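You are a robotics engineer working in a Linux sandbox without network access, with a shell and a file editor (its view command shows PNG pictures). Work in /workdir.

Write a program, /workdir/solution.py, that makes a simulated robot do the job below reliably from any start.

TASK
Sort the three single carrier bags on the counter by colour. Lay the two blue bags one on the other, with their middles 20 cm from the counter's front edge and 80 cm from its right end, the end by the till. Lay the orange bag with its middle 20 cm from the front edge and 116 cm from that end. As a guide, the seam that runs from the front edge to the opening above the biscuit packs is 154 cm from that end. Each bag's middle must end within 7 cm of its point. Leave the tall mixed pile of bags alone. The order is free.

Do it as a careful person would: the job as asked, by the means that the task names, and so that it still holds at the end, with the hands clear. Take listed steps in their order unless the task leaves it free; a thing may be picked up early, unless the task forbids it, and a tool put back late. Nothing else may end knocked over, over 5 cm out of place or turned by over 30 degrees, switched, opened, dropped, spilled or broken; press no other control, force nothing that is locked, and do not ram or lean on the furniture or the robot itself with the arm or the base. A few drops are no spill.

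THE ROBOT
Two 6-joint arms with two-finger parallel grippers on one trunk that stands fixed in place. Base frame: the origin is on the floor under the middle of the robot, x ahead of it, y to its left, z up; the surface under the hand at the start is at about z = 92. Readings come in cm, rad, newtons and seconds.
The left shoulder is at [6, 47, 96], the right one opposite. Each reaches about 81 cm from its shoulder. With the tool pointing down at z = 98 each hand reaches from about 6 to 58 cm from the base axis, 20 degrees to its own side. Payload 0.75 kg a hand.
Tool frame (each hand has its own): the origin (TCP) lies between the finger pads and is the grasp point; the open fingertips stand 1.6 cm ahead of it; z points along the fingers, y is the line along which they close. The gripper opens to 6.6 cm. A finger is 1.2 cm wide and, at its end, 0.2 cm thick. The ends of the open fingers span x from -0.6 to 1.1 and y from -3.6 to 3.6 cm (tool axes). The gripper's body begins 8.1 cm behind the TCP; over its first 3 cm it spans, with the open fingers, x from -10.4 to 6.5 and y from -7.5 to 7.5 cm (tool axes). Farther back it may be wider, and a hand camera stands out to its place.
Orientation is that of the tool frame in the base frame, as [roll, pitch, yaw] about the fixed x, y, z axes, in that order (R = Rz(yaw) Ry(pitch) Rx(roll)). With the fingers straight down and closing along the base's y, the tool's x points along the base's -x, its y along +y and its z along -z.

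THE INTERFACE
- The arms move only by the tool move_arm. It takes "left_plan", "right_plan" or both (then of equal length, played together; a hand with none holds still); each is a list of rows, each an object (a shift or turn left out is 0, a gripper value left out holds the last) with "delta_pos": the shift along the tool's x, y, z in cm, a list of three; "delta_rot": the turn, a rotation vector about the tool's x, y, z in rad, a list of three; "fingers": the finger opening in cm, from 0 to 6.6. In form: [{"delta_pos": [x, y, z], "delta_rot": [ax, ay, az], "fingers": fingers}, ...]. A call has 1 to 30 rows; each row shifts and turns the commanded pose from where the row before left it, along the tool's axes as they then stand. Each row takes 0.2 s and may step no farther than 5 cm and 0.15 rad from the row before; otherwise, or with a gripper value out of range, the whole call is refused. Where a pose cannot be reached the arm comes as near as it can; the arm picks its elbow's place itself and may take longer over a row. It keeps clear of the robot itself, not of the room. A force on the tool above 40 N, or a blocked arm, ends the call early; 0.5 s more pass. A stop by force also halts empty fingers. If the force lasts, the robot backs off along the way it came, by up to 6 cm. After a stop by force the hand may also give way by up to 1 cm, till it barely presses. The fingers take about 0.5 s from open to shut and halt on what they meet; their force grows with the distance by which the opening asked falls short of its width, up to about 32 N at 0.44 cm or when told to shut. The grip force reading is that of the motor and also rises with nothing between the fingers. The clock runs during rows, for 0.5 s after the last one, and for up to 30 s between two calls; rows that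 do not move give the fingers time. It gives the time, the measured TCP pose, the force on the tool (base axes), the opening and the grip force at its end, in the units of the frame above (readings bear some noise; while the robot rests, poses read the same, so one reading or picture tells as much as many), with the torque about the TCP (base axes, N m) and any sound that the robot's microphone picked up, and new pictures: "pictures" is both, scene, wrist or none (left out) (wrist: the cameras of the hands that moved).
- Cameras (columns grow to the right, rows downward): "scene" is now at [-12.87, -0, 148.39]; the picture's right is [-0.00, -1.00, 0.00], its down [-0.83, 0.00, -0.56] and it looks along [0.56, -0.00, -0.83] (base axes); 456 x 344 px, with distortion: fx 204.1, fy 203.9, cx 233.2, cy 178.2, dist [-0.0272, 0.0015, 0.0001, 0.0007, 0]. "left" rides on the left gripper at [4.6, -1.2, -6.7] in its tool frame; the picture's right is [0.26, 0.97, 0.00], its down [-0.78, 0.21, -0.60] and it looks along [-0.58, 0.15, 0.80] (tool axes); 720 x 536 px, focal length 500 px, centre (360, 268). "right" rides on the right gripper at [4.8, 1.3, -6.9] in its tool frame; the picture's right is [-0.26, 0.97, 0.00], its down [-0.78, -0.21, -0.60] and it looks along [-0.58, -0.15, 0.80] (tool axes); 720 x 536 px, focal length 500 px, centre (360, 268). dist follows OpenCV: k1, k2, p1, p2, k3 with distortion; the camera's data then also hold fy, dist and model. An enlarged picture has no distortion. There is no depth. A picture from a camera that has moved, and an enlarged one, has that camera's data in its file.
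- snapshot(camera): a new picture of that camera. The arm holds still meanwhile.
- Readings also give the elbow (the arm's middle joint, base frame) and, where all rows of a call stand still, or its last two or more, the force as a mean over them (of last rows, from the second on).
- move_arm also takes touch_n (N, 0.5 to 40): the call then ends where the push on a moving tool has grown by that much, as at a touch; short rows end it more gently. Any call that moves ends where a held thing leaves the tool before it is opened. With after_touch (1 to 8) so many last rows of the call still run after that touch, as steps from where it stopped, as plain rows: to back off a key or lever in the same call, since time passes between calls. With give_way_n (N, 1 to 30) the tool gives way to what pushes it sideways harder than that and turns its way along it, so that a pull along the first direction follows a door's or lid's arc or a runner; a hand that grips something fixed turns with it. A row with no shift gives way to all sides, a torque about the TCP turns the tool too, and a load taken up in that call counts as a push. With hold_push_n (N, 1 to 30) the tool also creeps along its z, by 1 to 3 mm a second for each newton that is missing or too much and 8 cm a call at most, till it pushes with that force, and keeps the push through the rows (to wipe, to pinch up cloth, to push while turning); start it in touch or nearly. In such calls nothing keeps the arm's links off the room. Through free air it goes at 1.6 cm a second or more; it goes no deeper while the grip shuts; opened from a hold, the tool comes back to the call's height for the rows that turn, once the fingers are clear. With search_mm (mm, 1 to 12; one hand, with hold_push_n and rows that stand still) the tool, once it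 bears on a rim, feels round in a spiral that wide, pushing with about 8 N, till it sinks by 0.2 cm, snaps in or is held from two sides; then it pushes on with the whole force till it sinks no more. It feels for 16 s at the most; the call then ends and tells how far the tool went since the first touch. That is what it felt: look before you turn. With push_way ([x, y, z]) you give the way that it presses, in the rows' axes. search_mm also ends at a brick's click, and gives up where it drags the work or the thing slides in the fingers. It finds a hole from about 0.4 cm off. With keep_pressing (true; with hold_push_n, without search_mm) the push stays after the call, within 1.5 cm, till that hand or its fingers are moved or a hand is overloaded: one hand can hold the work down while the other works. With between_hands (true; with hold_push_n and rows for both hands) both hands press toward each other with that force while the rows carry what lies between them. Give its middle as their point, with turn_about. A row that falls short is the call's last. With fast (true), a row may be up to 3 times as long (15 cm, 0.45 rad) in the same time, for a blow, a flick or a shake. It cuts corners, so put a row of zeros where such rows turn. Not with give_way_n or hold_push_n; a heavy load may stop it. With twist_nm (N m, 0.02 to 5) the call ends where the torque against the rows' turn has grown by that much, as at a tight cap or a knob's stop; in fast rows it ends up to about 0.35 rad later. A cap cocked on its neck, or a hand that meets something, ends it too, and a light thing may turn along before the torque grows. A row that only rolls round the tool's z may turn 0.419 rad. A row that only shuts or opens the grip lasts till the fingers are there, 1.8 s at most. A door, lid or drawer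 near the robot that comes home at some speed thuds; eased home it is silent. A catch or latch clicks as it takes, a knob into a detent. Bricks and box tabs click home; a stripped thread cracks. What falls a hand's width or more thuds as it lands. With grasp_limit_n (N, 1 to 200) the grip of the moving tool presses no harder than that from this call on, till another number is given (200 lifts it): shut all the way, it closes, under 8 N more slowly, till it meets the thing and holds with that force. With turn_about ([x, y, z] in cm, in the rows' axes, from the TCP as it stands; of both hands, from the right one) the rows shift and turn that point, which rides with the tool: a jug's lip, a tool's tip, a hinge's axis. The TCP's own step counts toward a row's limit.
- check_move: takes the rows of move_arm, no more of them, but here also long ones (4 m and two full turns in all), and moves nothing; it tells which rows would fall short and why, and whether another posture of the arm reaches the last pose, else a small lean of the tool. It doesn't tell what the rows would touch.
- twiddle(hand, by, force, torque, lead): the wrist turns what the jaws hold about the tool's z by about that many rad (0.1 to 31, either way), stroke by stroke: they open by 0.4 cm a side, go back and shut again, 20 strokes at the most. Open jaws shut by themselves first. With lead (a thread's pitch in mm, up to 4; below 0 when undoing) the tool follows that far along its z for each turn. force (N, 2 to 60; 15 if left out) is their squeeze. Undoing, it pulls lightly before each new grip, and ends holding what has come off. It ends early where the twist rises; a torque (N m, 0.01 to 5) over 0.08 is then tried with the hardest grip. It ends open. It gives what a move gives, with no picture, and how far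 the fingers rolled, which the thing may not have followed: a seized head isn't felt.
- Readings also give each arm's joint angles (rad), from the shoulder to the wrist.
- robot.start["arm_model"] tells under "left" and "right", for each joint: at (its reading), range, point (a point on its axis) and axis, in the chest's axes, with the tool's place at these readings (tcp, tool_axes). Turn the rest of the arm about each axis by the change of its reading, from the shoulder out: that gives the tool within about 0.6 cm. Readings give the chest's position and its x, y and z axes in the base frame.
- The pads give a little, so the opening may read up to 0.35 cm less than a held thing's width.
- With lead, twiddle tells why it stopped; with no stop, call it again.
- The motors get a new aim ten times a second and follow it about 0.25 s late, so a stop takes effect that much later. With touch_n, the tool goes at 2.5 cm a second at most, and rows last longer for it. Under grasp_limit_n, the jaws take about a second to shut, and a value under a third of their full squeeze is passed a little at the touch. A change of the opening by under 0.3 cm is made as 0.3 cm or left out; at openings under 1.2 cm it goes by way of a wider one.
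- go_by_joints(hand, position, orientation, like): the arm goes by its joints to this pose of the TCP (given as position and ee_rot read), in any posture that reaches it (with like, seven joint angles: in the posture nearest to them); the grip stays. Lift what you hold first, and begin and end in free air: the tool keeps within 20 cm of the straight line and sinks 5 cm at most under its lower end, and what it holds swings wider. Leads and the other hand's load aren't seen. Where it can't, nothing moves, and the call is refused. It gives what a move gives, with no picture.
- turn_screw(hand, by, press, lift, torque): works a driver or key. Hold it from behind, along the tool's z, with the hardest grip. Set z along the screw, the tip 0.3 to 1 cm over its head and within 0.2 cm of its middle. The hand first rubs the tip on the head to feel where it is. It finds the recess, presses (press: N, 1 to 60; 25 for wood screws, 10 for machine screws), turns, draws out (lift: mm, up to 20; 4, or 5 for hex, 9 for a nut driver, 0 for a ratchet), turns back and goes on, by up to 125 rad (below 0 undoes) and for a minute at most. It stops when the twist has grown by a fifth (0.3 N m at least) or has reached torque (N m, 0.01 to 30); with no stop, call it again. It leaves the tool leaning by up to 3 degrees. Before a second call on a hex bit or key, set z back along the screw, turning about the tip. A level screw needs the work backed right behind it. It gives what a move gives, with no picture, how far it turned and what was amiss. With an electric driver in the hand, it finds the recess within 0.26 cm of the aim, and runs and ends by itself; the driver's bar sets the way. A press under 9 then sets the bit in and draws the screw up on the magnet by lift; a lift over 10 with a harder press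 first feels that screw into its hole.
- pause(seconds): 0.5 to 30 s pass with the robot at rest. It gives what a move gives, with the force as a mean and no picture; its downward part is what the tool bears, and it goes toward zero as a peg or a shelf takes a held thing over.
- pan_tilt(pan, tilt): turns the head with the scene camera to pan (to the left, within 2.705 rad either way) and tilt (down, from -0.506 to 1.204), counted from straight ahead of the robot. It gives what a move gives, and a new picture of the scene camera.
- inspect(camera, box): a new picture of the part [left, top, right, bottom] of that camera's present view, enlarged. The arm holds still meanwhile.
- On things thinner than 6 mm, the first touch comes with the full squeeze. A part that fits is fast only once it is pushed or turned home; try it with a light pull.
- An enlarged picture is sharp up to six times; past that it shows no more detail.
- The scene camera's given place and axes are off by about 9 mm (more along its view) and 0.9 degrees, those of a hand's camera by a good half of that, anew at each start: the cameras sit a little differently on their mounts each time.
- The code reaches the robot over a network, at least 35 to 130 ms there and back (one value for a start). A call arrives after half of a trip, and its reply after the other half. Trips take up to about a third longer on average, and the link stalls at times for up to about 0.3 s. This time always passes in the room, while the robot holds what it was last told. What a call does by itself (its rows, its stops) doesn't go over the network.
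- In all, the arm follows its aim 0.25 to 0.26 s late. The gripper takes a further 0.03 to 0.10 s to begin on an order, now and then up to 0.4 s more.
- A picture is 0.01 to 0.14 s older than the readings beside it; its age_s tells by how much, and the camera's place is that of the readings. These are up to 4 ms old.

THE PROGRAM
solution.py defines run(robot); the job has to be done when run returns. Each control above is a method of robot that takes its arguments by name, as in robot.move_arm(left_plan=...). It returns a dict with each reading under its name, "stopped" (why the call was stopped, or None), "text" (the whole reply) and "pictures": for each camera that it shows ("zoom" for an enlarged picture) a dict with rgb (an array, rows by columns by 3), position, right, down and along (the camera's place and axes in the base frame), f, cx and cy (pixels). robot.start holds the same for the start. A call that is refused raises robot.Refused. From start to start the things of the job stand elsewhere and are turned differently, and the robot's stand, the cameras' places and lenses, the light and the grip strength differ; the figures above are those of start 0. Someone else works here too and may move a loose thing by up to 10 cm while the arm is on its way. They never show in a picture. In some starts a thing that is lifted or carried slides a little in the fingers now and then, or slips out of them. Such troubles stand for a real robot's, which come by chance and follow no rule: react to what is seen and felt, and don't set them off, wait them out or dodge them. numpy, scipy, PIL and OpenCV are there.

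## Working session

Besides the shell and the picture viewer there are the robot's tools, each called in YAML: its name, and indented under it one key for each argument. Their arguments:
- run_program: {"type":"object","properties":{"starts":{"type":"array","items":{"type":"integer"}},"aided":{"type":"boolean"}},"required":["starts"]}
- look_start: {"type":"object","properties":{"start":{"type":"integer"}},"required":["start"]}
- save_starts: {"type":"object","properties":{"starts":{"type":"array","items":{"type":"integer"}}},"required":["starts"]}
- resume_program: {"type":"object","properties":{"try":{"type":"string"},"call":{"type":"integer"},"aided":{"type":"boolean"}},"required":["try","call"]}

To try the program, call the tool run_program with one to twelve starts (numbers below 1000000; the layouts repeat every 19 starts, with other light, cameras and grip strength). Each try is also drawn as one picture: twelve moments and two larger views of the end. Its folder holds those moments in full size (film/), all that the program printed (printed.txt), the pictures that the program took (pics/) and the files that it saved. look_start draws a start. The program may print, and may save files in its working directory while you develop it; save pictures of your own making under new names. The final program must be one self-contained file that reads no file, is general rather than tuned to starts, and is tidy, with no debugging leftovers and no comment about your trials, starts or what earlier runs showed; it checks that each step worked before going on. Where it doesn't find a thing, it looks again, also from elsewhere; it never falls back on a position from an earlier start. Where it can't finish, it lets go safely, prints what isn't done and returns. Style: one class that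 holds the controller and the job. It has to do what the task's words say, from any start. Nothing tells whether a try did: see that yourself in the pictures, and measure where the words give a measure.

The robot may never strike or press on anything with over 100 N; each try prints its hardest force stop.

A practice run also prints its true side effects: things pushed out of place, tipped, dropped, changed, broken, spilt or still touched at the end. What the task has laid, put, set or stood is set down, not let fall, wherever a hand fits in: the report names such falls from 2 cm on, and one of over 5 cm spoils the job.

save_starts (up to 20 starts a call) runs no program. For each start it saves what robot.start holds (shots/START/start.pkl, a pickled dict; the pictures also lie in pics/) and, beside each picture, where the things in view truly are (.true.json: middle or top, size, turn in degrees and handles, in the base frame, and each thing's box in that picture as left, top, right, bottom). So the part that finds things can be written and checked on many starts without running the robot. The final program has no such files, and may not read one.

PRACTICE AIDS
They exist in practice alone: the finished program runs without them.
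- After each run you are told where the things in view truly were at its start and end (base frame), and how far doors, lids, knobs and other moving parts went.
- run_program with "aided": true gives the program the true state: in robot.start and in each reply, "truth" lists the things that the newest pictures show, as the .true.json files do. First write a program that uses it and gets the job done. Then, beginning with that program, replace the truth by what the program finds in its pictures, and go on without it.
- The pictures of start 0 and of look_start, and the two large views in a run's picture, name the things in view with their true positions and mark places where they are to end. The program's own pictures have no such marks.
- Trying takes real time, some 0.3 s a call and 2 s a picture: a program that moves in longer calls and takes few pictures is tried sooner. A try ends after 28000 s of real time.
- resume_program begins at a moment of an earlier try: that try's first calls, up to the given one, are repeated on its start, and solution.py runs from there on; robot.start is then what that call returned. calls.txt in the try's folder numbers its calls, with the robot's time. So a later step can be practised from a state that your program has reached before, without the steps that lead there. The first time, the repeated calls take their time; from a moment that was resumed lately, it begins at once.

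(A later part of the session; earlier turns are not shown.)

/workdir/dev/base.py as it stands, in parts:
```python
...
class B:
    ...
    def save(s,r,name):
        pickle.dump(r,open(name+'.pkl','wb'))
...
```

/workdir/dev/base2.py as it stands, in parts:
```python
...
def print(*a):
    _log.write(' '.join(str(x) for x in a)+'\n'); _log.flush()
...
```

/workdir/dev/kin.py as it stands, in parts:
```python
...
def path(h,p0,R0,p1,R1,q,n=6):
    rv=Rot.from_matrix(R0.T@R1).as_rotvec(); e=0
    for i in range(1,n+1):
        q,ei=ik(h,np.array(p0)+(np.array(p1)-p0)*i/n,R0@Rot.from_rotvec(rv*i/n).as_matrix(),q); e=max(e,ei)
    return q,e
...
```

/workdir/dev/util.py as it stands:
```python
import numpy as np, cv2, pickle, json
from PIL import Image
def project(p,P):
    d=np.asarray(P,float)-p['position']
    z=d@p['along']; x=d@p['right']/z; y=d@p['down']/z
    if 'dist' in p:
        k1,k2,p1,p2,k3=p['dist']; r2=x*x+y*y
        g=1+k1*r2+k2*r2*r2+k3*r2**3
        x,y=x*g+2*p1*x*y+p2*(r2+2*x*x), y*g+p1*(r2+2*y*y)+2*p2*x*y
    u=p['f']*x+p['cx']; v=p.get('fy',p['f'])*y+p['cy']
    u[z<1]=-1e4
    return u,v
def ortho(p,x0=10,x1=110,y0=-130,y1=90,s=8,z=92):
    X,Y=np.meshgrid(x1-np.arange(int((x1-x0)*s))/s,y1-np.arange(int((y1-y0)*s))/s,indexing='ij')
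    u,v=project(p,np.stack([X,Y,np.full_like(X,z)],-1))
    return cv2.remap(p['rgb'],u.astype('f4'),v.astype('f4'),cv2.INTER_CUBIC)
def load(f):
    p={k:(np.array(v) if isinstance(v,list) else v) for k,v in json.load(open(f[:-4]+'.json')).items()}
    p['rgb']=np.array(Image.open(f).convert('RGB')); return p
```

View /workdir/m.png

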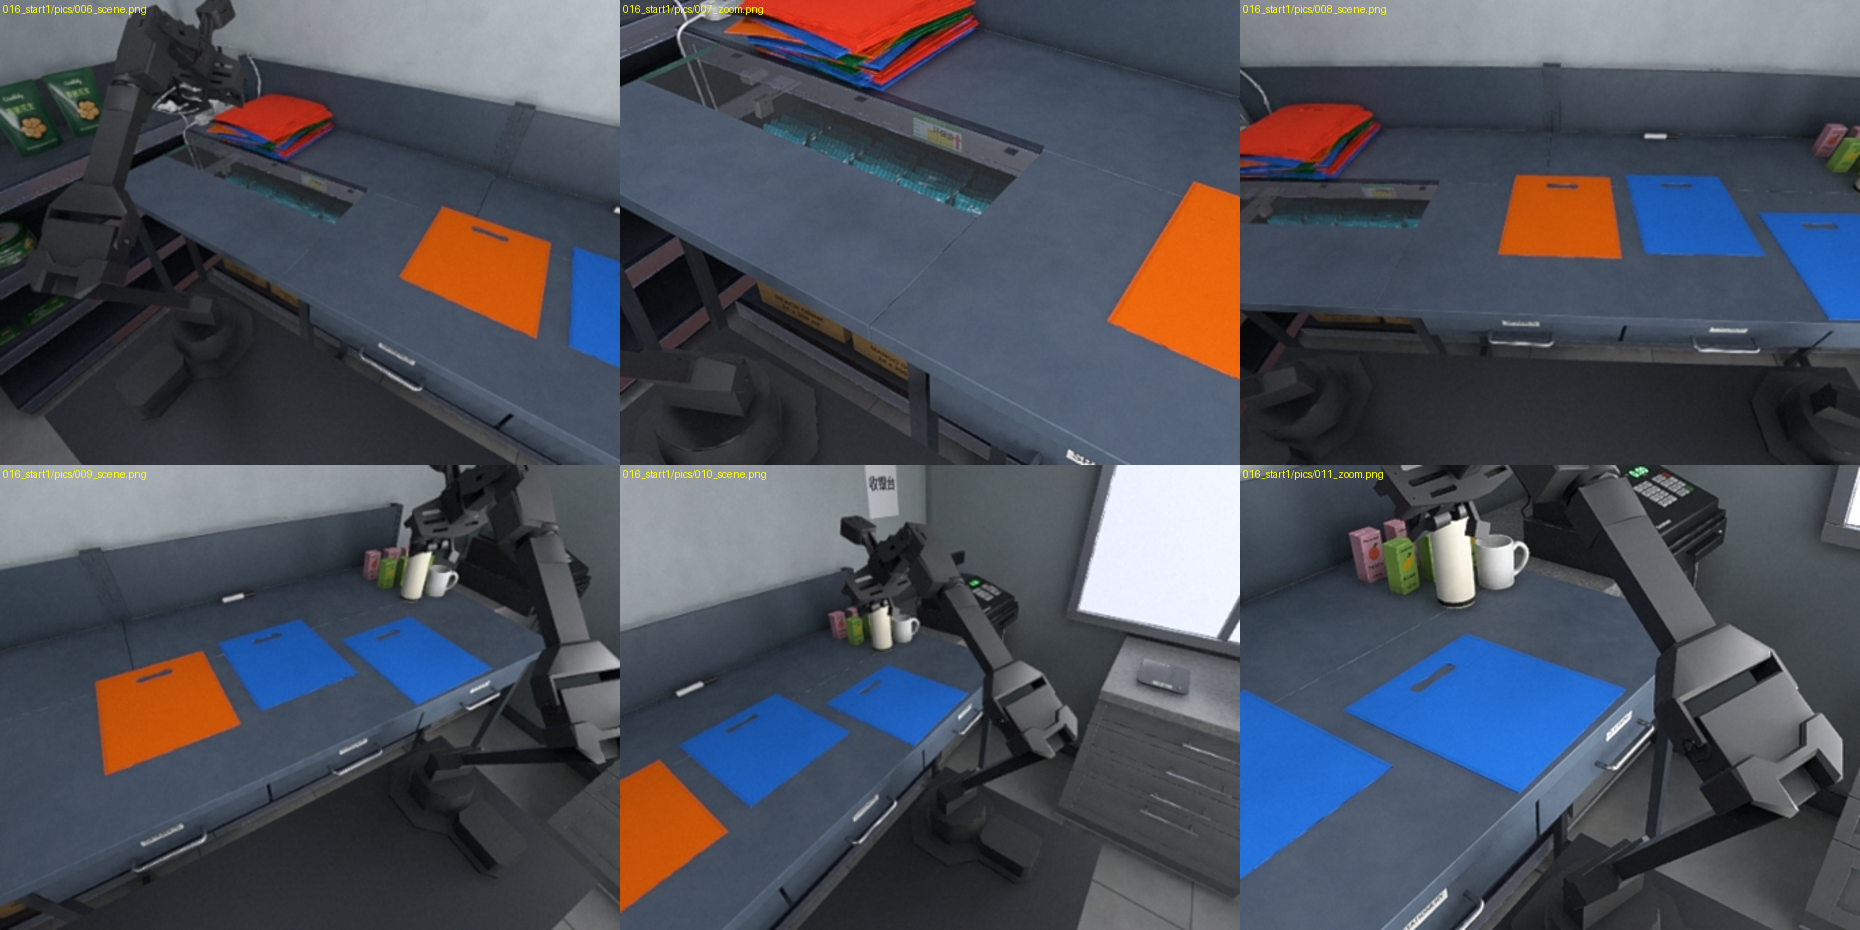

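```bash
cd /workdir; cat > dev/cs.py <<'E'
import sys; sys.path.insert(0,'dev')
from util import *
import glob
for s in range(19):
    st=pickle.load(open(f'shots/{s}/start.pkl','rb')); p=st['pictures']['scene']
    p={k:(np.array(v) if isinstance(v,list) else v) for k,v in p.items()}
    T=json.load(open(glob.glob(f'shots/{s}/pics/*scene.true.json')[0]))['things']
    B=sorted([t for t in T if t['name']=='carrier bag'],key=lambda t:-t['centre'][1])
    def col(c,r):
        X,Y=np.meshgrid(np.linspace(-r[0],r[0],15),np.linspace(-r[1],r[1],15))
        u,v=project(p,np.stack([X+c[0],Y+c[1],X*0+92],-1))
        return cv2.remap(p['rgb'],u.astype('f4'),v.astype('f4'),cv2.INTER_LINEAR).reshape(-1,3).astype(float)
    o=col(B[0]['centre'],(14,12)); o=o[o[:,0]-o[:,2]>40]
    b=col(B[1]['centre'],(14,12)); b=b[b[:,2]-b[:,0]>40]
    c=col(np.array(B[1]['centre'])-[28,0,0],(4,12))
    f=lambda a:(np.median(a,0).astype(int),round(float(np.median((a[:,2]-a[:,0])/(a[:,2]+a[:,0]+20))),2))
    print(s,f(o),f(b),f(c),c.std(0).round(1), p['position'])
E
python3 dev/cs.py
```

```text
0 (array([227, 105,  21]), -0.77) (array([ 37, 109, 203]), 0.64) (array([ 85,  99, 114]), 0.14) [3.  2.9 2.7] [-12.87  -0.   148.39]
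1 (array([195,  81,   9]), -0.83) (array([ 29,  89, 177]), 0.66) (array([67, 77, 93]), 0.14) [1.9 2.  2. ] [-11.39  -1.33 150.66]
2 (array([209,  92,  12]), -0.82) (array([ 34,  99, 181]), 0.63) (array([74, 85, 95]), 0.11) [3.8 4.  4.1] [-12.63  -1.82 148.91]
3 (array([236, 112,  31]), -0.72) (array([ 39, 120, 223]), 0.65) (array([ 84, 100, 117]), 0.15) [3.  3.1 3.2] [-13.59  -0.77 147.7 ]
4 (array([225,  98,   6]), -0.87) (array([ 39, 115, 206]), 0.63) (array([ 90, 104, 114]), 0.11) [3.6 3.5 3.1] [-12.13  -1.84 149.59]
5 (array([246, 120,  39]), -0.68) (array([ 41, 123, 218]), 0.63) (array([ 92, 107, 119]), 0.12) [2.7 2.5 2.3] [-12.57  -1.47 148.9 ]
6 (array([229, 108,  30]), -0.7) (array([ 37, 111, 197]), 0.63) (array([ 82,  96, 104]), 0.11) [3.9 4.1 4.1] [-13.55  -0.81 147.75]
7 (array([225,  96,  13]), -0.79) (array([ 38, 108, 199]), 0.63) (array([ 78,  89, 101]), 0.12) [3.9 3.9 4. ] [-11.65  -0.53 150.05]
8 (array([254, 110,  15]), -0.83) (array([ 42, 115, 198]), 0.6) (array([ 89,  99, 103]), 0.07) [4.2 4.2 4.2] [-13.42  -1.84 148.05]
9 (array([253, 130,  46]), -0.63) (array([ 50, 139, 252]), 0.63) (array([108, 123, 144]), 0.13) [4.4 4.1 3.9] [-12.31  -0.77 148.98]
10 (array([216,  88,   7]), -0.86) (array([ 33,  94, 173]), 0.62) (array([76, 85, 93]), 0.09) [2.9 2.8 2.7] [-11.99  -1.4  149.67]
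11 (array([235, 102,  15]), -0.81) (array([ 37, 104, 188]), 0.62) (array([75, 85, 96]), 0.11) [5.6 5.8 5.9] [-13.04  -0.84 148.26]
12 (array([220, 123,  58]), -0.51) (array([ 47, 134, 230]), 0.62) (array([ 96, 110, 121]), 0.11) [4.7 4.6 4.5] [-12.59  -1.11 148.8 ]
13 (array([179,  80,  19]), -0.72) (array([ 30,  86, 164]), 0.64) (array([63, 75, 86]), 0.13) [2.7 2.8 3.2] [-11.86  -1.5  149.9 ]
14 (array([229,  98,   8]), -0.86) (array([ 37, 107, 196]), 0.63) (array([ 81,  95, 107]), 0.12) [2.8 2.6 2.4] [-11.61  -1.21 150.23]
15 (array([179,  80,  25]), -0.65) (array([ 30,  89, 166]), 0.64) (array([67, 78, 88]), 0.12) [2.3 2.5 2.5] [-11.29  -0.65 150.71]
16 (array([237, 120,  48]), -0.59) (array([ 44, 127, 223]), 0.63) (array([ 90, 105, 121]), 0.13) [5.2 5.3 5.8] [-13.53  -1.16 147.82]
17 (array([232, 104,  19]), -0.79) (array([ 39, 110, 200]), 0.63) (array([ 84,  98, 110]), 0.12) [3.6 3.5 3.4] [-13.45  -1.91 148.03]
18 (array([236, 100,   8]), -0.86) (array([ 33,  99, 185]), 0.64) (array([ 80,  91, 103]), 0.11) [4.8 5.1 5.4] [-13.45  -1.03 147.86]
```

```bash
cd /workdir; cat > dev/cal.py <<'E'
import sys; sys.path.insert(0,'dev')
from util import *
import glob
from scipy.optimize import least_squares
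from scipy.spatial.transform import Rotation as Rot
from scipy import ndimage as ndi
def tint(rgb):
    a=cv2.GaussianBlur(rgb.astype('f4'),(0,0),0.6); return (a[...,2]-a[...,0])/(a[...,2]+a[...,0]+20)
def rays(p,uv):
    K=np.array([[p['f'],0,p['cx']],[0,p.get('fy',p['f']),p['cy']],[0,0,1]])
    xy=cv2.undistortPoints(np.asarray(uv,float).reshape(-1,1,2),K,np.array(p.get('dist',np.zeros(5)),float)).reshape(-1,2)
    return np.c_[xy,np.ones(len(xy))]
def ground(p,r,m,z=92.1):
    A=np.array([p['right'],p['down'],p['along']]).T
    r=r*[1+m[6]/100,1+m[6]/100,1] if len(m)>6 else r
    d=r@(A@Rot.from_rotvec(np.radians(m[:3])).as_matrix()).T; o=np.array(p['position'])+A@m[3:6]
    return (o+d*((z-o[2])/d[:,2])[:,None])[:,:2]
def outline(p,sign):
    a=p['rgb'].astype('f4'); t=tint(p['rgb'])
    t=cv2.resize(t,None,fx=3,fy=3,interpolation=cv2.INTER_LINEAR)
    m=(t>0.42) if sign>0 else (t<-0.3)
    cs,_=cv2.findContours(m.astype('u1'),cv2.RETR_EXTERNAL,cv2.CHAIN_APPROX_NONE)
    out=[]
    for c in cs:
        if cv2.contourArea(c)<9*300: continue
        uv=(c[::6,0]+.5)/3-.5
        ok=(uv>3).all(1)&(uv[:,0]<a.shape[1]-4)&(uv[:,1]<a.shape[0]-4)
        if ok.sum()>5: out.append(rays(p,uv[ok]))
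    return out
def sdf(P,b,size):
    c,s=np.cos(b[2]),np.sin(b[2]); d=P-b[:2]
    q=np.abs(np.c_[d@[c,s],d@[-s,c]])-np.array(size)/2
    return np.linalg.norm(np.maximum(q,0),axis=1)+np.minimum(q.max(1),0)
if __name__=='__main__':
  for f in sorted(glob.glob(sys.argv[1]+'/D.pkl')):
    D=pickle.load(open(f,'rb'))
    T=sorted([t for t in D['truth'] if t['name']=='carrier bag'],key=lambda t:-t['centre'][1])
    tb=[]
    for t in T:
        c=np.array(t['own_corners'])[:,:2]; d=c[3]-c[0]+c[2]-c[1]; tb.append([*c.mean(0),np.arctan2(d[1],d[0])])
    tb=np.array(tb)
    obs=[]
    for k in D:
        if k=='truth': continue
        p=list(D[k]['pictures'].values())[0] if 'zoom' not in D[k]['pictures'] else D[k]['pictures']['zoom']
        for sg in (1,-1):
            for r in outline(p,sg):
                g=ground(p,r,np.zeros(6)); dd=np.linalg.norm(tb[:,:2]-g.mean(0),axis=1); i=dd.argmin()
                if dd[i]<20 and (i==0)==(sg<0): obs.append((k,p,r,i))
    def res(m,b,size,obs=obs): return np.concatenate([sdf(ground(p,r,m),b[i],size) for k,p,r,i in obs])
    a=least_squares(lambda x:res(x[:7],tb,x[7:]),[0]*7+[34,29.5],loss='cauchy',f_scale=.3)
    print(f,'truthfit',a.x.round(2),'med',np.median(abs(a.fun)).round(2),len(a.fun))
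    for use in ([k for k in D],['L','M','W'],['W']):
        o=[x for x in obs if x[0] in use]
        def full(x): return np.r_[res(x[:6],x[8:].reshape(3,3),x[6:8],o),x[:3]/0.7*1.0,x[3:6]/0.7*1.0]
        a=least_squares(full,np.r_[np.zeros(6),34,29.5,tb.ravel()],loss='soft_l1',f_scale=.3)
        e=a.x[8:].reshape(3,3)-tb; e[:,2]*=57.3
        print('    ',len(use),a.x[:8].round(2),'err',e.round(1).tolist())
    o=[x for x in obs if x[0]=='W']
    a=least_squares(lambda x:res(np.zeros(6),x[2:].reshape(3,3),x[:2],o),np.r_[34,29.5,tb.ravel()],loss='soft_l1',f_scale=.3)
    e=a.x[2:].reshape(3,3)-tb; e[:,2]*=57.3
    print('     raw W',a.x[:2].round(1),e.round(1).tolist())
E
python3 dev/cal.py 'runs/016*'
```

```text
runs/016_start1/D.pkl truthfit [ 0.64  1.03  0.46  0.29  1.08  1.07 -0.59 34.3  29.6 ] med 0.06 1681
     7 [ 0.48  1.01  0.47  0.33  1.03  1.66 34.12 29.44] err [[-0.3, 0.0, 0.0], [-0.3, 0.1, -0.1], [-0.4, 0.3, -0.1]]
     3 [ 0.48  0.52 -0.04  0.22 -0.06  0.93 34.92 30.15] err [[1.5, 1.0, 0.7], [2.0, 0.3, 0.7], [2.0, -0.5, 0.5]]
     1 [ 3.500e-01  3.800e-01 -3.400e-01 -0.000e+00  1.000e-02  1.000e-02
  3.501e+01  3.038e+01] err [[1.3, 1.9, 1.0], [2.0, 1.0, 1.1], [2.1, -0.2, 1.1]]
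     raw W [34.8 30. ] [[1.2, 2.6, 0.6], [1.5, 1.9, 0.8], [1.4, 1.3, 0.9]]
runs/016_start12/D.pkl truthfit [-0.47 -0.38 -0.72  0.04  0.48  0.4   0.31 34.04 29.4 ] med 0.11 1527
     7 [-0.34  0.07 -0.32  0.29  2.32  1.22 32.94 28.46] err [[-2.8, -1.0, -0.4], [-3.2, 0.1, -0.6], [-3.0, 1.4, -0.7]]
     3 [-0.5   0.09 -0.29  0.21  0.27  0.04 34.12 29.53] err [[0.4, -1.0, -0.6], [-0.0, -1.1, -0.5], [-0.5, -1.1, -0.7]]
     1 [-3.400e-01  3.400e-01 -3.100e-01 -0.000e+00  3.000e-02  3.000e-02
  3.429e+01  2.971e+01] err [[1.0, -1.3, -0.5], [0.7, -1.7, -0.5], [0.2, -2.0, -0.7]]
     raw W [35.  29.9] [[2.5, -1.0, -0.5], [2.0, -1.7, -0.7], [1.1, -2.0, -1.2]]
runs/016_start15/D.pkl truthfit [ 2.000e-01 -7.400e-01  5.500e-01  5.000e-02 -3.000e-02  6.900e-01
  5.000e-02  3.432e+01  2.955e+01] med 0.09 1565
     7 [ 0.27 -0.51  0.76  0.21  1.58  1.58 33.26 28.68] err [[-2.5, -0.7, -0.2], [-2.7, 0.3, -0.4], [-2.5, 1.4, -0.4]]
     3 [ 1.500e-01 -4.500e-01  7.600e-01  1.000e-02  3.000e-02  7.100e-01
  3.422e+01  2.954e+01] err [[-0.2, -0.4, -0.3], [-0.3, -0.4, -0.3], [-0.6, -0.3, -0.4]]
     1 [-2.000e-02 -3.600e-01  3.300e-01  0.000e+00  2.000e-02  2.000e-02
  3.405e+01  2.964e+01] err [[-0.9, -0.2, 0.0], [-0.7, -0.2, 0.2], [-0.6, -0.4, 0.2]]
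     raw W [33.8 29.7] [[-1.6, -0.7, 0.3], [-1.1, -0.6, 0.5], [-0.6, -1.2, 0.5]]
runs/016_start17/D.pkl truthfit [ 0.72  0.28  0.54 -0.17 -0.13  0.04  0.21 34.31 29.53] med 0.1 1574
     7 [ 0.73  0.46  0.68 -0.05  1.    0.59 33.51 28.87] err [[-1.8, -0.3, -0.1], [-2.0, 0.5, -0.3], [-1.8, 1.3, -0.4]]
     3 [ 0.62  0.17  0.24 -0.58  2.7   2.13 32.09 27.73] err [[-4.7, 0.9, 0.4], [-4.7, 3.1, 0.3], [-3.5, 5.1, 0.1]]
     1 [ 3.500e-01  2.700e-01 -2.500e-01  0.000e+00  3.000e-02  3.000e-02
  3.347e+01  2.926e+01] err [[-1.7, 0.2, 0.8], [-1.2, 0.7, 1.0], [-0.4, 0.5, 1.1]]
     raw W [33.2 28.9] [[-2.0, 0.8, 0.6], [-1.8, 1.5, 0.8], [-1.2, 1.8, 1.1]]
runs/016_start5/D.pkl truthfit [-2.800e-01  4.100e-01 -1.400e-01  9.500e-01 -6.000e-01  2.000e-02
 -1.100e-01  3.427e+01  2.954e+01] med 0.08 1650
     7 [-0.37  0.61  0.04  1.04 -0.11  0.52 33.78 29.15] err [[-1.0, -0.4, -0.2], [-1.2, 0.1, -0.4], [-1.2, 0.6, -0.4]]
     3 [-3.800e-01  6.500e-01  1.000e-02  8.600e-01  6.000e-02  6.800e-01
  3.368e+01  2.907e+01] err [[-1.3, -0.2, -0.2], [-1.5, 0.3, -0.4], [-1.5, 1.0, -0.3]]
     1 [-2.500e-01  4.400e-01 -3.900e-01  0.000e+00  2.000e-02  2.000e-02
  3.400e+01  2.942e+01] err [[-0.5, 1.0, 0.4], [-0.3, 1.3, 0.2], [-0.1, 1.3, 0.1]]
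     raw W [34.6 29.5] [[0.8, 1.5, 0.2], [0.8, 1.5, -0.2], [0.6, 1.7, -0.4]]
runs/016_start7/D.pkl truthfit [ 4.100e-01  1.300e-01 -2.700e-01  6.100e-01 -1.500e-01 -2.000e-02
  3.800e-01  3.423e+01  2.951e+01] med 0.09 1763
     7 [ 4.800e-01  4.700e-01  3.000e-02  6.900e-01  4.000e-01 -3.000e-02
  3.394e+01  2.927e+01] err [[-0.7, -0.7, -0.3], [-0.9, -0.4, -0.4], [-1.1, 0.0, -0.5]]
     3 [ 0.46  0.52 -0.05  0.42  0.3  -0.06 34.01 29.34] err [[-0.6, -0.5, -0.3], [-0.7, -0.3, -0.3], [-0.9, 0.0, -0.5]]
     1 [ 3.000e-01  5.300e-01 -4.400e-01 -0.000e+00  2.000e-02  2.000e-02
  3.365e+01  2.928e+01] err [[-0.8, -0.1, 0.1], [-0.6, 0.2, 0.2], [-0.3, 0.3, 0.1]]
     raw W [33.6 29. ] [[-0.5, 0.8, -0.3], [-0.8, 1.1, -0.2], [-0.8, 1.9, -0.2]]
```

```bash
cd /workdir; cat > dev/cal2.py <<'E'
import sys; sys.path.insert(0,'dev')
from cal import *
np.set_printoptions(suppress=True)
for f in sorted(glob.glob(sys.argv[1]+'/D.pkl')):
    D=pickle.load(open(f,'rb'))
    T=sorted([t for t in D['truth'] if t['name']=='carrier bag'],key=lambda t:-t['centre'][1])
    tb=[]
    for t in T:
        c=np.array(t['own_corners'])[:,:2]; d=c[3]-c[0]+c[2]-c[1]; tb.append([*c.mean(0),np.arctan2(d[1],d[0])])
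    tb=np.array(tb)
    obs=[]
    for k in D:
        if k=='truth': continue
        p=list(D[k]['pictures'].values())[0] if 'zoom' not in D[k]['pictures'] else D[k]['pictures']['zoom']
        for sg in (1,-1):
            for r in outline(p,sg):
                g=ground(p,r,np.zeros(6)); dd=np.linalg.norm(tb[:,:2]-g.mean(0),axis=1); i=dd.argmin()
                if dd[i]<20 and (i==0)==(sg<0): obs.append((k,p,r,i))
    def res(m,b,size,obs=obs): return np.concatenate([sdf(ground(p,r,m),b[i],size) for k,p,r,i in obs])
    print(f)
    for use,w in (([k for k in D],2),([k for k in D],5),([k for k in D],100),(['L','M','W'],2),(['L','M','W'],5),(['L','M','W','R'],3)):
        o=[x for x in obs if x[0] in use]
        def full(x):
            r=res(x[:6],x[8:].reshape(3,3),x[6:8],o)*34/x[6]
            return np.r_[r/np.sqrt(1+abs(r)/.3),x[:3]*1.5,x[3:6]*w]
        a=least_squares(full,np.r_[np.zeros(6),34,29.5,tb.ravel()])
        e=a.x[8:].reshape(3,3)-tb; e[:,2]*=57.3
        print('    ',len(use),w,a.x[:8].round(2),'err',e.round(1).tolist())
E
python3 dev/cal2.py 'runs/016*'
```

```text
runs/016_start1/D.pkl
     7 2 [ 0.4   0.71  0.22  0.23 -0.07  1.   34.79 30.  ] err [[1.3, 0.6, 0.4], [1.5, 0.1, 0.3], [1.3, -0.5, 0.3]]
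     7 5 [ 0.61  0.71  0.19  0.09 -0.21  0.54 35.3  30.35] err [[2.1, 0.8, 0.5], [2.4, -0.1, 0.5], [2.0, -1.1, 0.3]]
     7 100 [ 0.99  0.74  0.19  0.   -0.    0.   35.9  30.7 ] err [[2.7, 0.8, 0.4], [3.2, -0.4, 0.6], [2.7, -1.8, 0.1]]
     3 2 [ 0.57  0.33 -0.23  0.2  -0.36  0.55 35.34 30.46] err [[2.3, 1.4, 1.0], [2.9, 0.4, 1.0], [2.9, -0.9, 0.8]]
     3 5 [ 0.81  0.32 -0.32  0.09 -0.15  0.23 35.71 30.68] err [[2.6, 1.5, 1.1], [3.4, 0.3, 1.1], [3.3, -1.2, 0.7]]
     4 3 [ 0.45  0.7   0.16  0.13 -0.26  0.73 35.03 30.24] err [[1.8, 0.8, 0.4], [2.1, -0.0, 0.5], [1.9, -0.9, 0.3]]
runs/016_start12/D.pkl
     7 2 [-0.42  0.17 -0.2   0.21  0.34  0.09 34.17 29.51] err [[0.4, -1.1, -0.6], [-0.1, -1.3, -0.8], [-0.6, -1.2, -0.9]]
     7 5 [-0.46  0.17 -0.25  0.08  0.08 -0.02 34.28 29.62] err [[0.7, -1.0, -0.5], [0.3, -1.3, -0.7], [-0.3, -1.3, -0.8]]
     7 100 [-0.5   0.17 -0.28  0.    0.   -0.   34.25 29.62] err [[0.7, -0.9, -0.5], [0.3, -1.2, -0.7], [-0.2, -1.3, -0.8]]
     3 2 [-0.47  0.14 -0.28  0.16  0.1  -0.1  34.31 29.69] err [[0.8, -1.0, -0.6], [0.4, -1.3, -0.6], [-0.2, -1.5, -0.8]]
     3 5 [-0.51  0.13 -0.32  0.04  0.03 -0.03 34.25 29.66] err [[0.7, -0.9, -0.6], [0.4, -1.2, -0.5], [-0.1, -1.3, -0.7]]
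     4 3 [-0.45  0.13 -0.32  0.06  0.09 -0.06 34.35 29.66] err [[0.8, -0.9, -0.6], [0.4, -1.2, -0.6], [-0.1, -1.3, -0.7]]
runs/016_start15/D.pkl
     7 2 [ 0.24 -0.49  0.77  0.08 -0.02  0.61 34.33 29.57] err [[0.0, -0.4, -0.2], [-0.1, -0.5, -0.4], [-0.4, -0.4, -0.5]]
     7 5 [ 0.35 -0.48  0.77  0.04 -0.12  0.33 34.63 29.77] err [[0.5, -0.4, -0.3], [0.5, -0.7, -0.4], [0.0, -0.8, -0.5]]
     7 100 [ 0.54 -0.47  0.78  0.   -0.    0.   34.96 29.94] err [[0.9, -0.3, -0.3], [0.8, -0.8, -0.3], [0.3, -1.1, -0.5]]
     3 2 [ 0.28 -0.57  0.59 -0.02 -0.22  0.33 34.65 29.86] err [[0.6, -0.1, -0.0], [0.6, -0.5, -0.1], [0.3, -0.8, -0.3]]
     3 5 [ 0.42 -0.57  0.57  0.01 -0.09  0.13 34.89 29.99] err [[0.8, -0.1, -0.0], [0.9, -0.6, -0.1], [0.5, -1.0, -0.4]]
     4 3 [ 0.24 -0.5   0.71  0.   -0.18  0.4  34.53 29.75] err [[0.4, -0.3, -0.2], [0.4, -0.6, -0.2], [0.0, -0.7, -0.4]]
runs/016_start17/D.pkl
     7 2 [ 0.65  0.22  0.48 -0.14  0.12  0.09 34.02 29.3 ] err [[-0.5, 0.1, 0.2], [-0.5, 0.4, -0.0], [-0.5, 0.6, -0.1]]
     7 5 [ 0.65  0.22  0.51 -0.06  0.02  0.03 34.09 29.36] err [[-0.4, 0.1, 0.2], [-0.4, 0.2, -0.1], [-0.4, 0.4, -0.1]]
     7 100 [ 0.67  0.22  0.54 -0.    0.    0.   34.12 29.38] err [[-0.3, -0.0, 0.1], [-0.4, 0.1, -0.1], [-0.4, 0.3, -0.1]]
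     3 2 [ 0.65  0.05  0.2  -0.28 -0.05  0.06 34.14 29.46] err [[-0.2, 0.6, 0.5], [0.1, 0.7, 0.4], [0.3, 0.6, 0.2]]
     3 5 [ 0.68  0.05  0.28 -0.08 -0.01  0.01 34.15 29.46] err [[-0.2, 0.4, 0.4], [-0.0, 0.5, 0.3], [0.1, 0.5, 0.1]]
     4 3 [ 0.63  0.24  0.45 -0.17 -0.    0.01 34.09 29.4 ] err [[-0.4, 0.1, 0.2], [-0.3, 0.3, 0.1], [-0.3, 0.4, -0.1]]
runs/016_start5/D.pkl
     7 2 [-0.32  0.52 -0.15  0.76 -0.22  0.37 33.94 29.29] err [[-0.7, 0.0, 0.1], [-0.7, 0.3, -0.1], [-0.6, 0.7, -0.2]]
     7 5 [-0.19  0.54 -0.32  0.28 -0.13  0.23 34.08 29.44] err [[-0.5, 0.4, 0.3], [-0.3, 0.6, 0.0], [-0.1, 0.7, -0.0]]
     7 100 [ 0.    0.58 -0.39  0.   -0.    0.   34.33 29.63] err [[-0.2, 0.6, 0.4], [0.1, 0.7, 0.1], [0.3, 0.5, -0.0]]
     3 2 [-0.22  0.37 -0.41  0.53 -0.2   0.3  34.19 29.45] err [[-0.4, 0.5, 0.3], [-0.2, 0.7, 0.1], [-0.1, 0.8, 0.1]]
     3 5 [-0.06  0.39 -0.58  0.16 -0.08  0.13 34.42 29.61] err [[-0.2, 0.8, 0.5], [0.2, 0.9, 0.3], [0.5, 0.7, 0.2]]
     4 3 [-0.24  0.57 -0.23  0.48 -0.19  0.23 34.08 29.44] err [[-0.5, 0.2, 0.1], [-0.4, 0.4, -0.1], [-0.3, 0.5, -0.1]]
runs/016_start7/D.pkl
     7 2 [ 0.42  0.39 -0.11  0.52  0.15 -0.14 34.   29.36] err [[-0.5, -0.3, -0.2], [-0.5, -0.2, -0.2], [-0.6, 0.1, -0.3]]
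     7 5 [ 0.35  0.4  -0.23  0.21  0.06 -0.09 33.92 29.34] err [[-0.5, -0.1, -0.0], [-0.5, 0.1, -0.1], [-0.5, 0.3, -0.1]]
     7 100 [ 0.26  0.42 -0.31  0.    0.   -0.   33.79 29.28] err [[-0.7, 0.1, 0.1], [-0.6, 0.3, -0.0], [-0.5, 0.6, -0.0]]
     3 2 [ 0.4   0.33 -0.3   0.24  0.08 -0.1  34.05 29.4 ] err [[-0.4, 0.0, 0.0], [-0.3, 0.2, 0.0], [-0.3, 0.3, -0.1]]
     3 5 [ 0.35  0.33 -0.37  0.07  0.02 -0.03 33.98 29.36] err [[-0.5, 0.2, 0.1], [-0.3, 0.4, 0.1], [-0.2, 0.5, -0.0]]
     4 3 [ 0.37  0.42 -0.18  0.31  0.04 -0.16 33.99 29.4 ] err [[-0.4, -0.2, -0.1], [-0.4, -0.1, -0.1], [-0.4, 0.1, -0.2]]
```

```bash
cd /workdir; sed -e 's/return np.r_\[r\/np.sqrt(1+abs(r)\/.3),x\[:3\]\*1.5,x\[3:6\]\*w\]/return np.r_[r\/np.sqrt(1+abs(r)\/.3),x[:3]*1.0,x[3:6]*w,(x[6:8]-[34.2,29.5])*20]/' -e "s/(\[k for k in D\],5),(\[k for k in D\],100),/([k for k in D],1),/" -e "s/(\['L','M','W'\],5)/(['L','M','W'],1)/" -e "s/'R'\],3/'R'],1/" dev/cal2.py > dev/cal3.py; python3 dev/cal3.py 'runs/016*'
```

```text
runs/016_start1/D.pkl
     7 2 [ 0.29  0.71  0.21  0.25  0.48  1.42 34.21 29.51] err [[0.2, 0.6, 0.5], [0.4, 0.5, 0.3], [0.4, 0.5, 0.3]]
     7 1 [ 0.42  0.85  0.34  0.32  0.79  1.54 34.2  29.5 ] err [[-0.0, 0.3, 0.2], [0.1, 0.3, 0.1], [0.0, 0.4, 0.1]]
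     3 2 [ 0.24  0.49 -0.03  0.17  0.34  1.39 34.2  29.52] err [[0.3, 1.1, 0.7], [0.7, 1.0, 0.7], [0.9, 0.8, 0.7]]
     3 1 [ 0.4   0.46 -0.08  0.17  0.72  1.57 34.2  29.51] err [[0.0, 1.1, 0.8], [0.5, 1.1, 0.7], [0.8, 1.0, 0.7]]
     4 1 [ 0.39  0.77  0.25  0.28  0.74  1.51 34.2  29.51] err [[-0.0, 0.5, 0.3], [0.2, 0.5, 0.3], [0.2, 0.5, 0.2]]
runs/016_start12/D.pkl
     7 2 [-0.42  0.17 -0.2   0.2   0.33  0.07 34.2  29.5 ] err [[0.4, -1.1, -0.6], [-0.1, -1.3, -0.8], [-0.6, -1.2, -0.9]]
     7 1 [-0.36  0.22 -0.15  0.26  0.48  0.11 34.2  29.5 ] err [[0.3, -1.3, -0.6], [-0.2, -1.4, -0.9], [-0.8, -1.2, -1.0]]
     3 2 [-0.51  0.07 -0.34  0.14  0.19  0.02 34.2  29.51] err [[0.5, -0.9, -0.6], [0.1, -1.1, -0.5], [-0.3, -1.1, -0.7]]
     3 1 [-0.44  0.09 -0.3   0.23  0.35  0.03 34.2  29.5 ] err [[0.4, -1.0, -0.6], [-0.0, -1.2, -0.6], [-0.5, -1.1, -0.8]]
     4 1 [-0.42  0.08 -0.35  0.11  0.41  0.08 34.2  29.5 ] err [[0.3, -0.9, -0.5], [-0.0, -1.0, -0.6], [-0.4, -1.0, -0.6]]
runs/016_start15/D.pkl
     7 2 [ 0.21 -0.5   0.77  0.11  0.07  0.69 34.2  29.5 ] err [[-0.2, -0.5, -0.2], [-0.3, -0.4, -0.4], [-0.6, -0.3, -0.5]]
     7 1 [ 0.25 -0.43  0.83  0.13  0.16  0.75 34.2  29.5 ] err [[-0.2, -0.6, -0.3], [-0.4, -0.6, -0.5], [-0.7, -0.4, -0.6]]
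     3 2 [ 0.13 -0.53  0.69  0.01  0.01  0.65 34.2  29.5 ] err [[-0.2, -0.3, -0.2], [-0.2, -0.3, -0.2], [-0.5, -0.2, -0.3]]
     3 1 [ 0.17 -0.56  0.63 -0.04  0.09  0.74 34.2  29.5 ] err [[-0.2, -0.2, -0.1], [-0.3, -0.2, -0.2], [-0.4, -0.1, -0.3]]
     4 1 [ 0.18 -0.54  0.68  0.04  0.09  0.71 34.2  29.5 ] err [[-0.2, -0.3, -0.2], [-0.3, -0.3, -0.2], [-0.5, -0.2, -0.4]]
runs/016_start17/D.pkl
     7 2 [ 0.72  0.42  0.65 -0.12 -0.02 -0.03 34.2  29.49] err [[-0.2, -0.2, -0.1], [-0.3, -0.2, -0.3], [-0.5, -0.1, -0.4]]
     7 1 [ 0.71  0.41  0.63 -0.15 -0.04 -0.04 34.2  29.49] err [[-0.2, -0.2, -0.0], [-0.3, -0.1, -0.2], [-0.4, -0.0, -0.3]]
     3 2 [ 0.7   0.15  0.29 -0.25 -0.03  0.02 34.2  29.5 ] err [[-0.1, 0.4, 0.3], [0.0, 0.4, 0.2], [0.2, 0.4, 0.0]]
     3 1 [ 0.68  0.11  0.19 -0.41 -0.05  0.05 34.2  29.5 ] err [[-0.1, 0.6, 0.5], [0.1, 0.6, 0.3], [0.3, 0.6, 0.1]]
     4 1 [ 0.66  0.42  0.56 -0.26 -0.1  -0.06 34.2  29.5 ] err [[-0.2, -0.1, -0.0], [-0.2, -0.1, -0.1], [-0.3, -0.0, -0.3]]
runs/016_start5/D.pkl
     7 2 [-0.25  0.65 -0.04  0.75 -0.41  0.2  34.2  29.5 ] err [[-0.2, -0.2, -0.1], [-0.3, -0.1, -0.3], [-0.4, 0.0, -0.4]]
     7 1 [-0.33  0.62  0.03  0.96 -0.6   0.17 34.2  29.5 ] err [[-0.1, -0.4, -0.2], [-0.2, -0.3, -0.4], [-0.5, -0.1, -0.4]]
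     3 2 [-0.22  0.39 -0.42  0.49 -0.25  0.27 34.2  29.5 ] err [[-0.3, 0.5, 0.3], [-0.1, 0.7, 0.1], [0.0, 0.7, 0.1]]
     3 1 [-0.28  0.44 -0.25  0.75 -0.41  0.23 34.2  29.5 ] err [[-0.2, 0.2, 0.1], [-0.2, 0.3, -0.0], [-0.2, 0.4, -0.1]]
     4 1 [-0.32  0.65  0.01  0.9  -0.54  0.15 34.2  29.5 ] err [[-0.2, -0.3, -0.2], [-0.3, -0.3, -0.4], [-0.5, -0.1, -0.4]]
runs/016_start7/D.pkl
     7 2 [ 0.49  0.49 -0.02  0.52  0.04 -0.26 34.2  29.5 ] err [[-0.1, -0.5, -0.3], [-0.2, -0.5, -0.3], [-0.5, -0.3, -0.5]]
     7 1 [ 0.5   0.47  0.03  0.65  0.05 -0.27 34.2  29.5 ] err [[-0.1, -0.6, -0.3], [-0.2, -0.6, -0.4], [-0.6, -0.4, -0.5]]
     3 2 [ 0.47  0.34 -0.31  0.23  0.05 -0.2  34.2  29.5 ] err [[-0.2, 0.0, 0.0], [-0.1, 0.1, 0.1], [-0.1, 0.1, -0.2]]
     3 1 [ 0.48  0.38 -0.21  0.36  0.09 -0.22 34.2  29.5 ] err [[-0.2, -0.2, -0.1], [-0.2, -0.1, -0.1], [-0.3, -0.1, -0.3]]
     4 1 [ 0.46  0.5   0.    0.57 -0.01 -0.3  34.2  29.5 ] err [[-0.1, -0.6, -0.4], [-0.2, -0.6, -0.3], [-0.5, -0.5, -0.5]]
```

```bash
cd /workdir; cat > dev/o.py <<'E'
import sys; sys.path.insert(0,'dev')
from util import *
import glob
rows=[]
for f in sorted(glob.glob('runs/016*/D.pkl')):
    D=pickle.load(open(f,'rb')); ims=[]
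    for k,c in (('Lz','zoom'),('M','scene'),('W','scene')):
        p=D[k]['pictures'][c]; p={k:(np.array(v) if isinstance(v,list) else v) for k,v in p.items()}
        y0,y1={'Lz':(0,90),'M':(-50,60),'W':(-100,20)}[k]
        o=ortho(p,10,62,y0,y1,s=6).astype('f4')
        g=np.median(o); ims.append(np.clip((o-g)*2.5+120,0,255).astype('u1'))
    rows.append(np.hstack(ims))
Image.fromarray(np.vstack(rows)).save('m.png')
E
python3 dev/o.py
```

```text
(no output)
```

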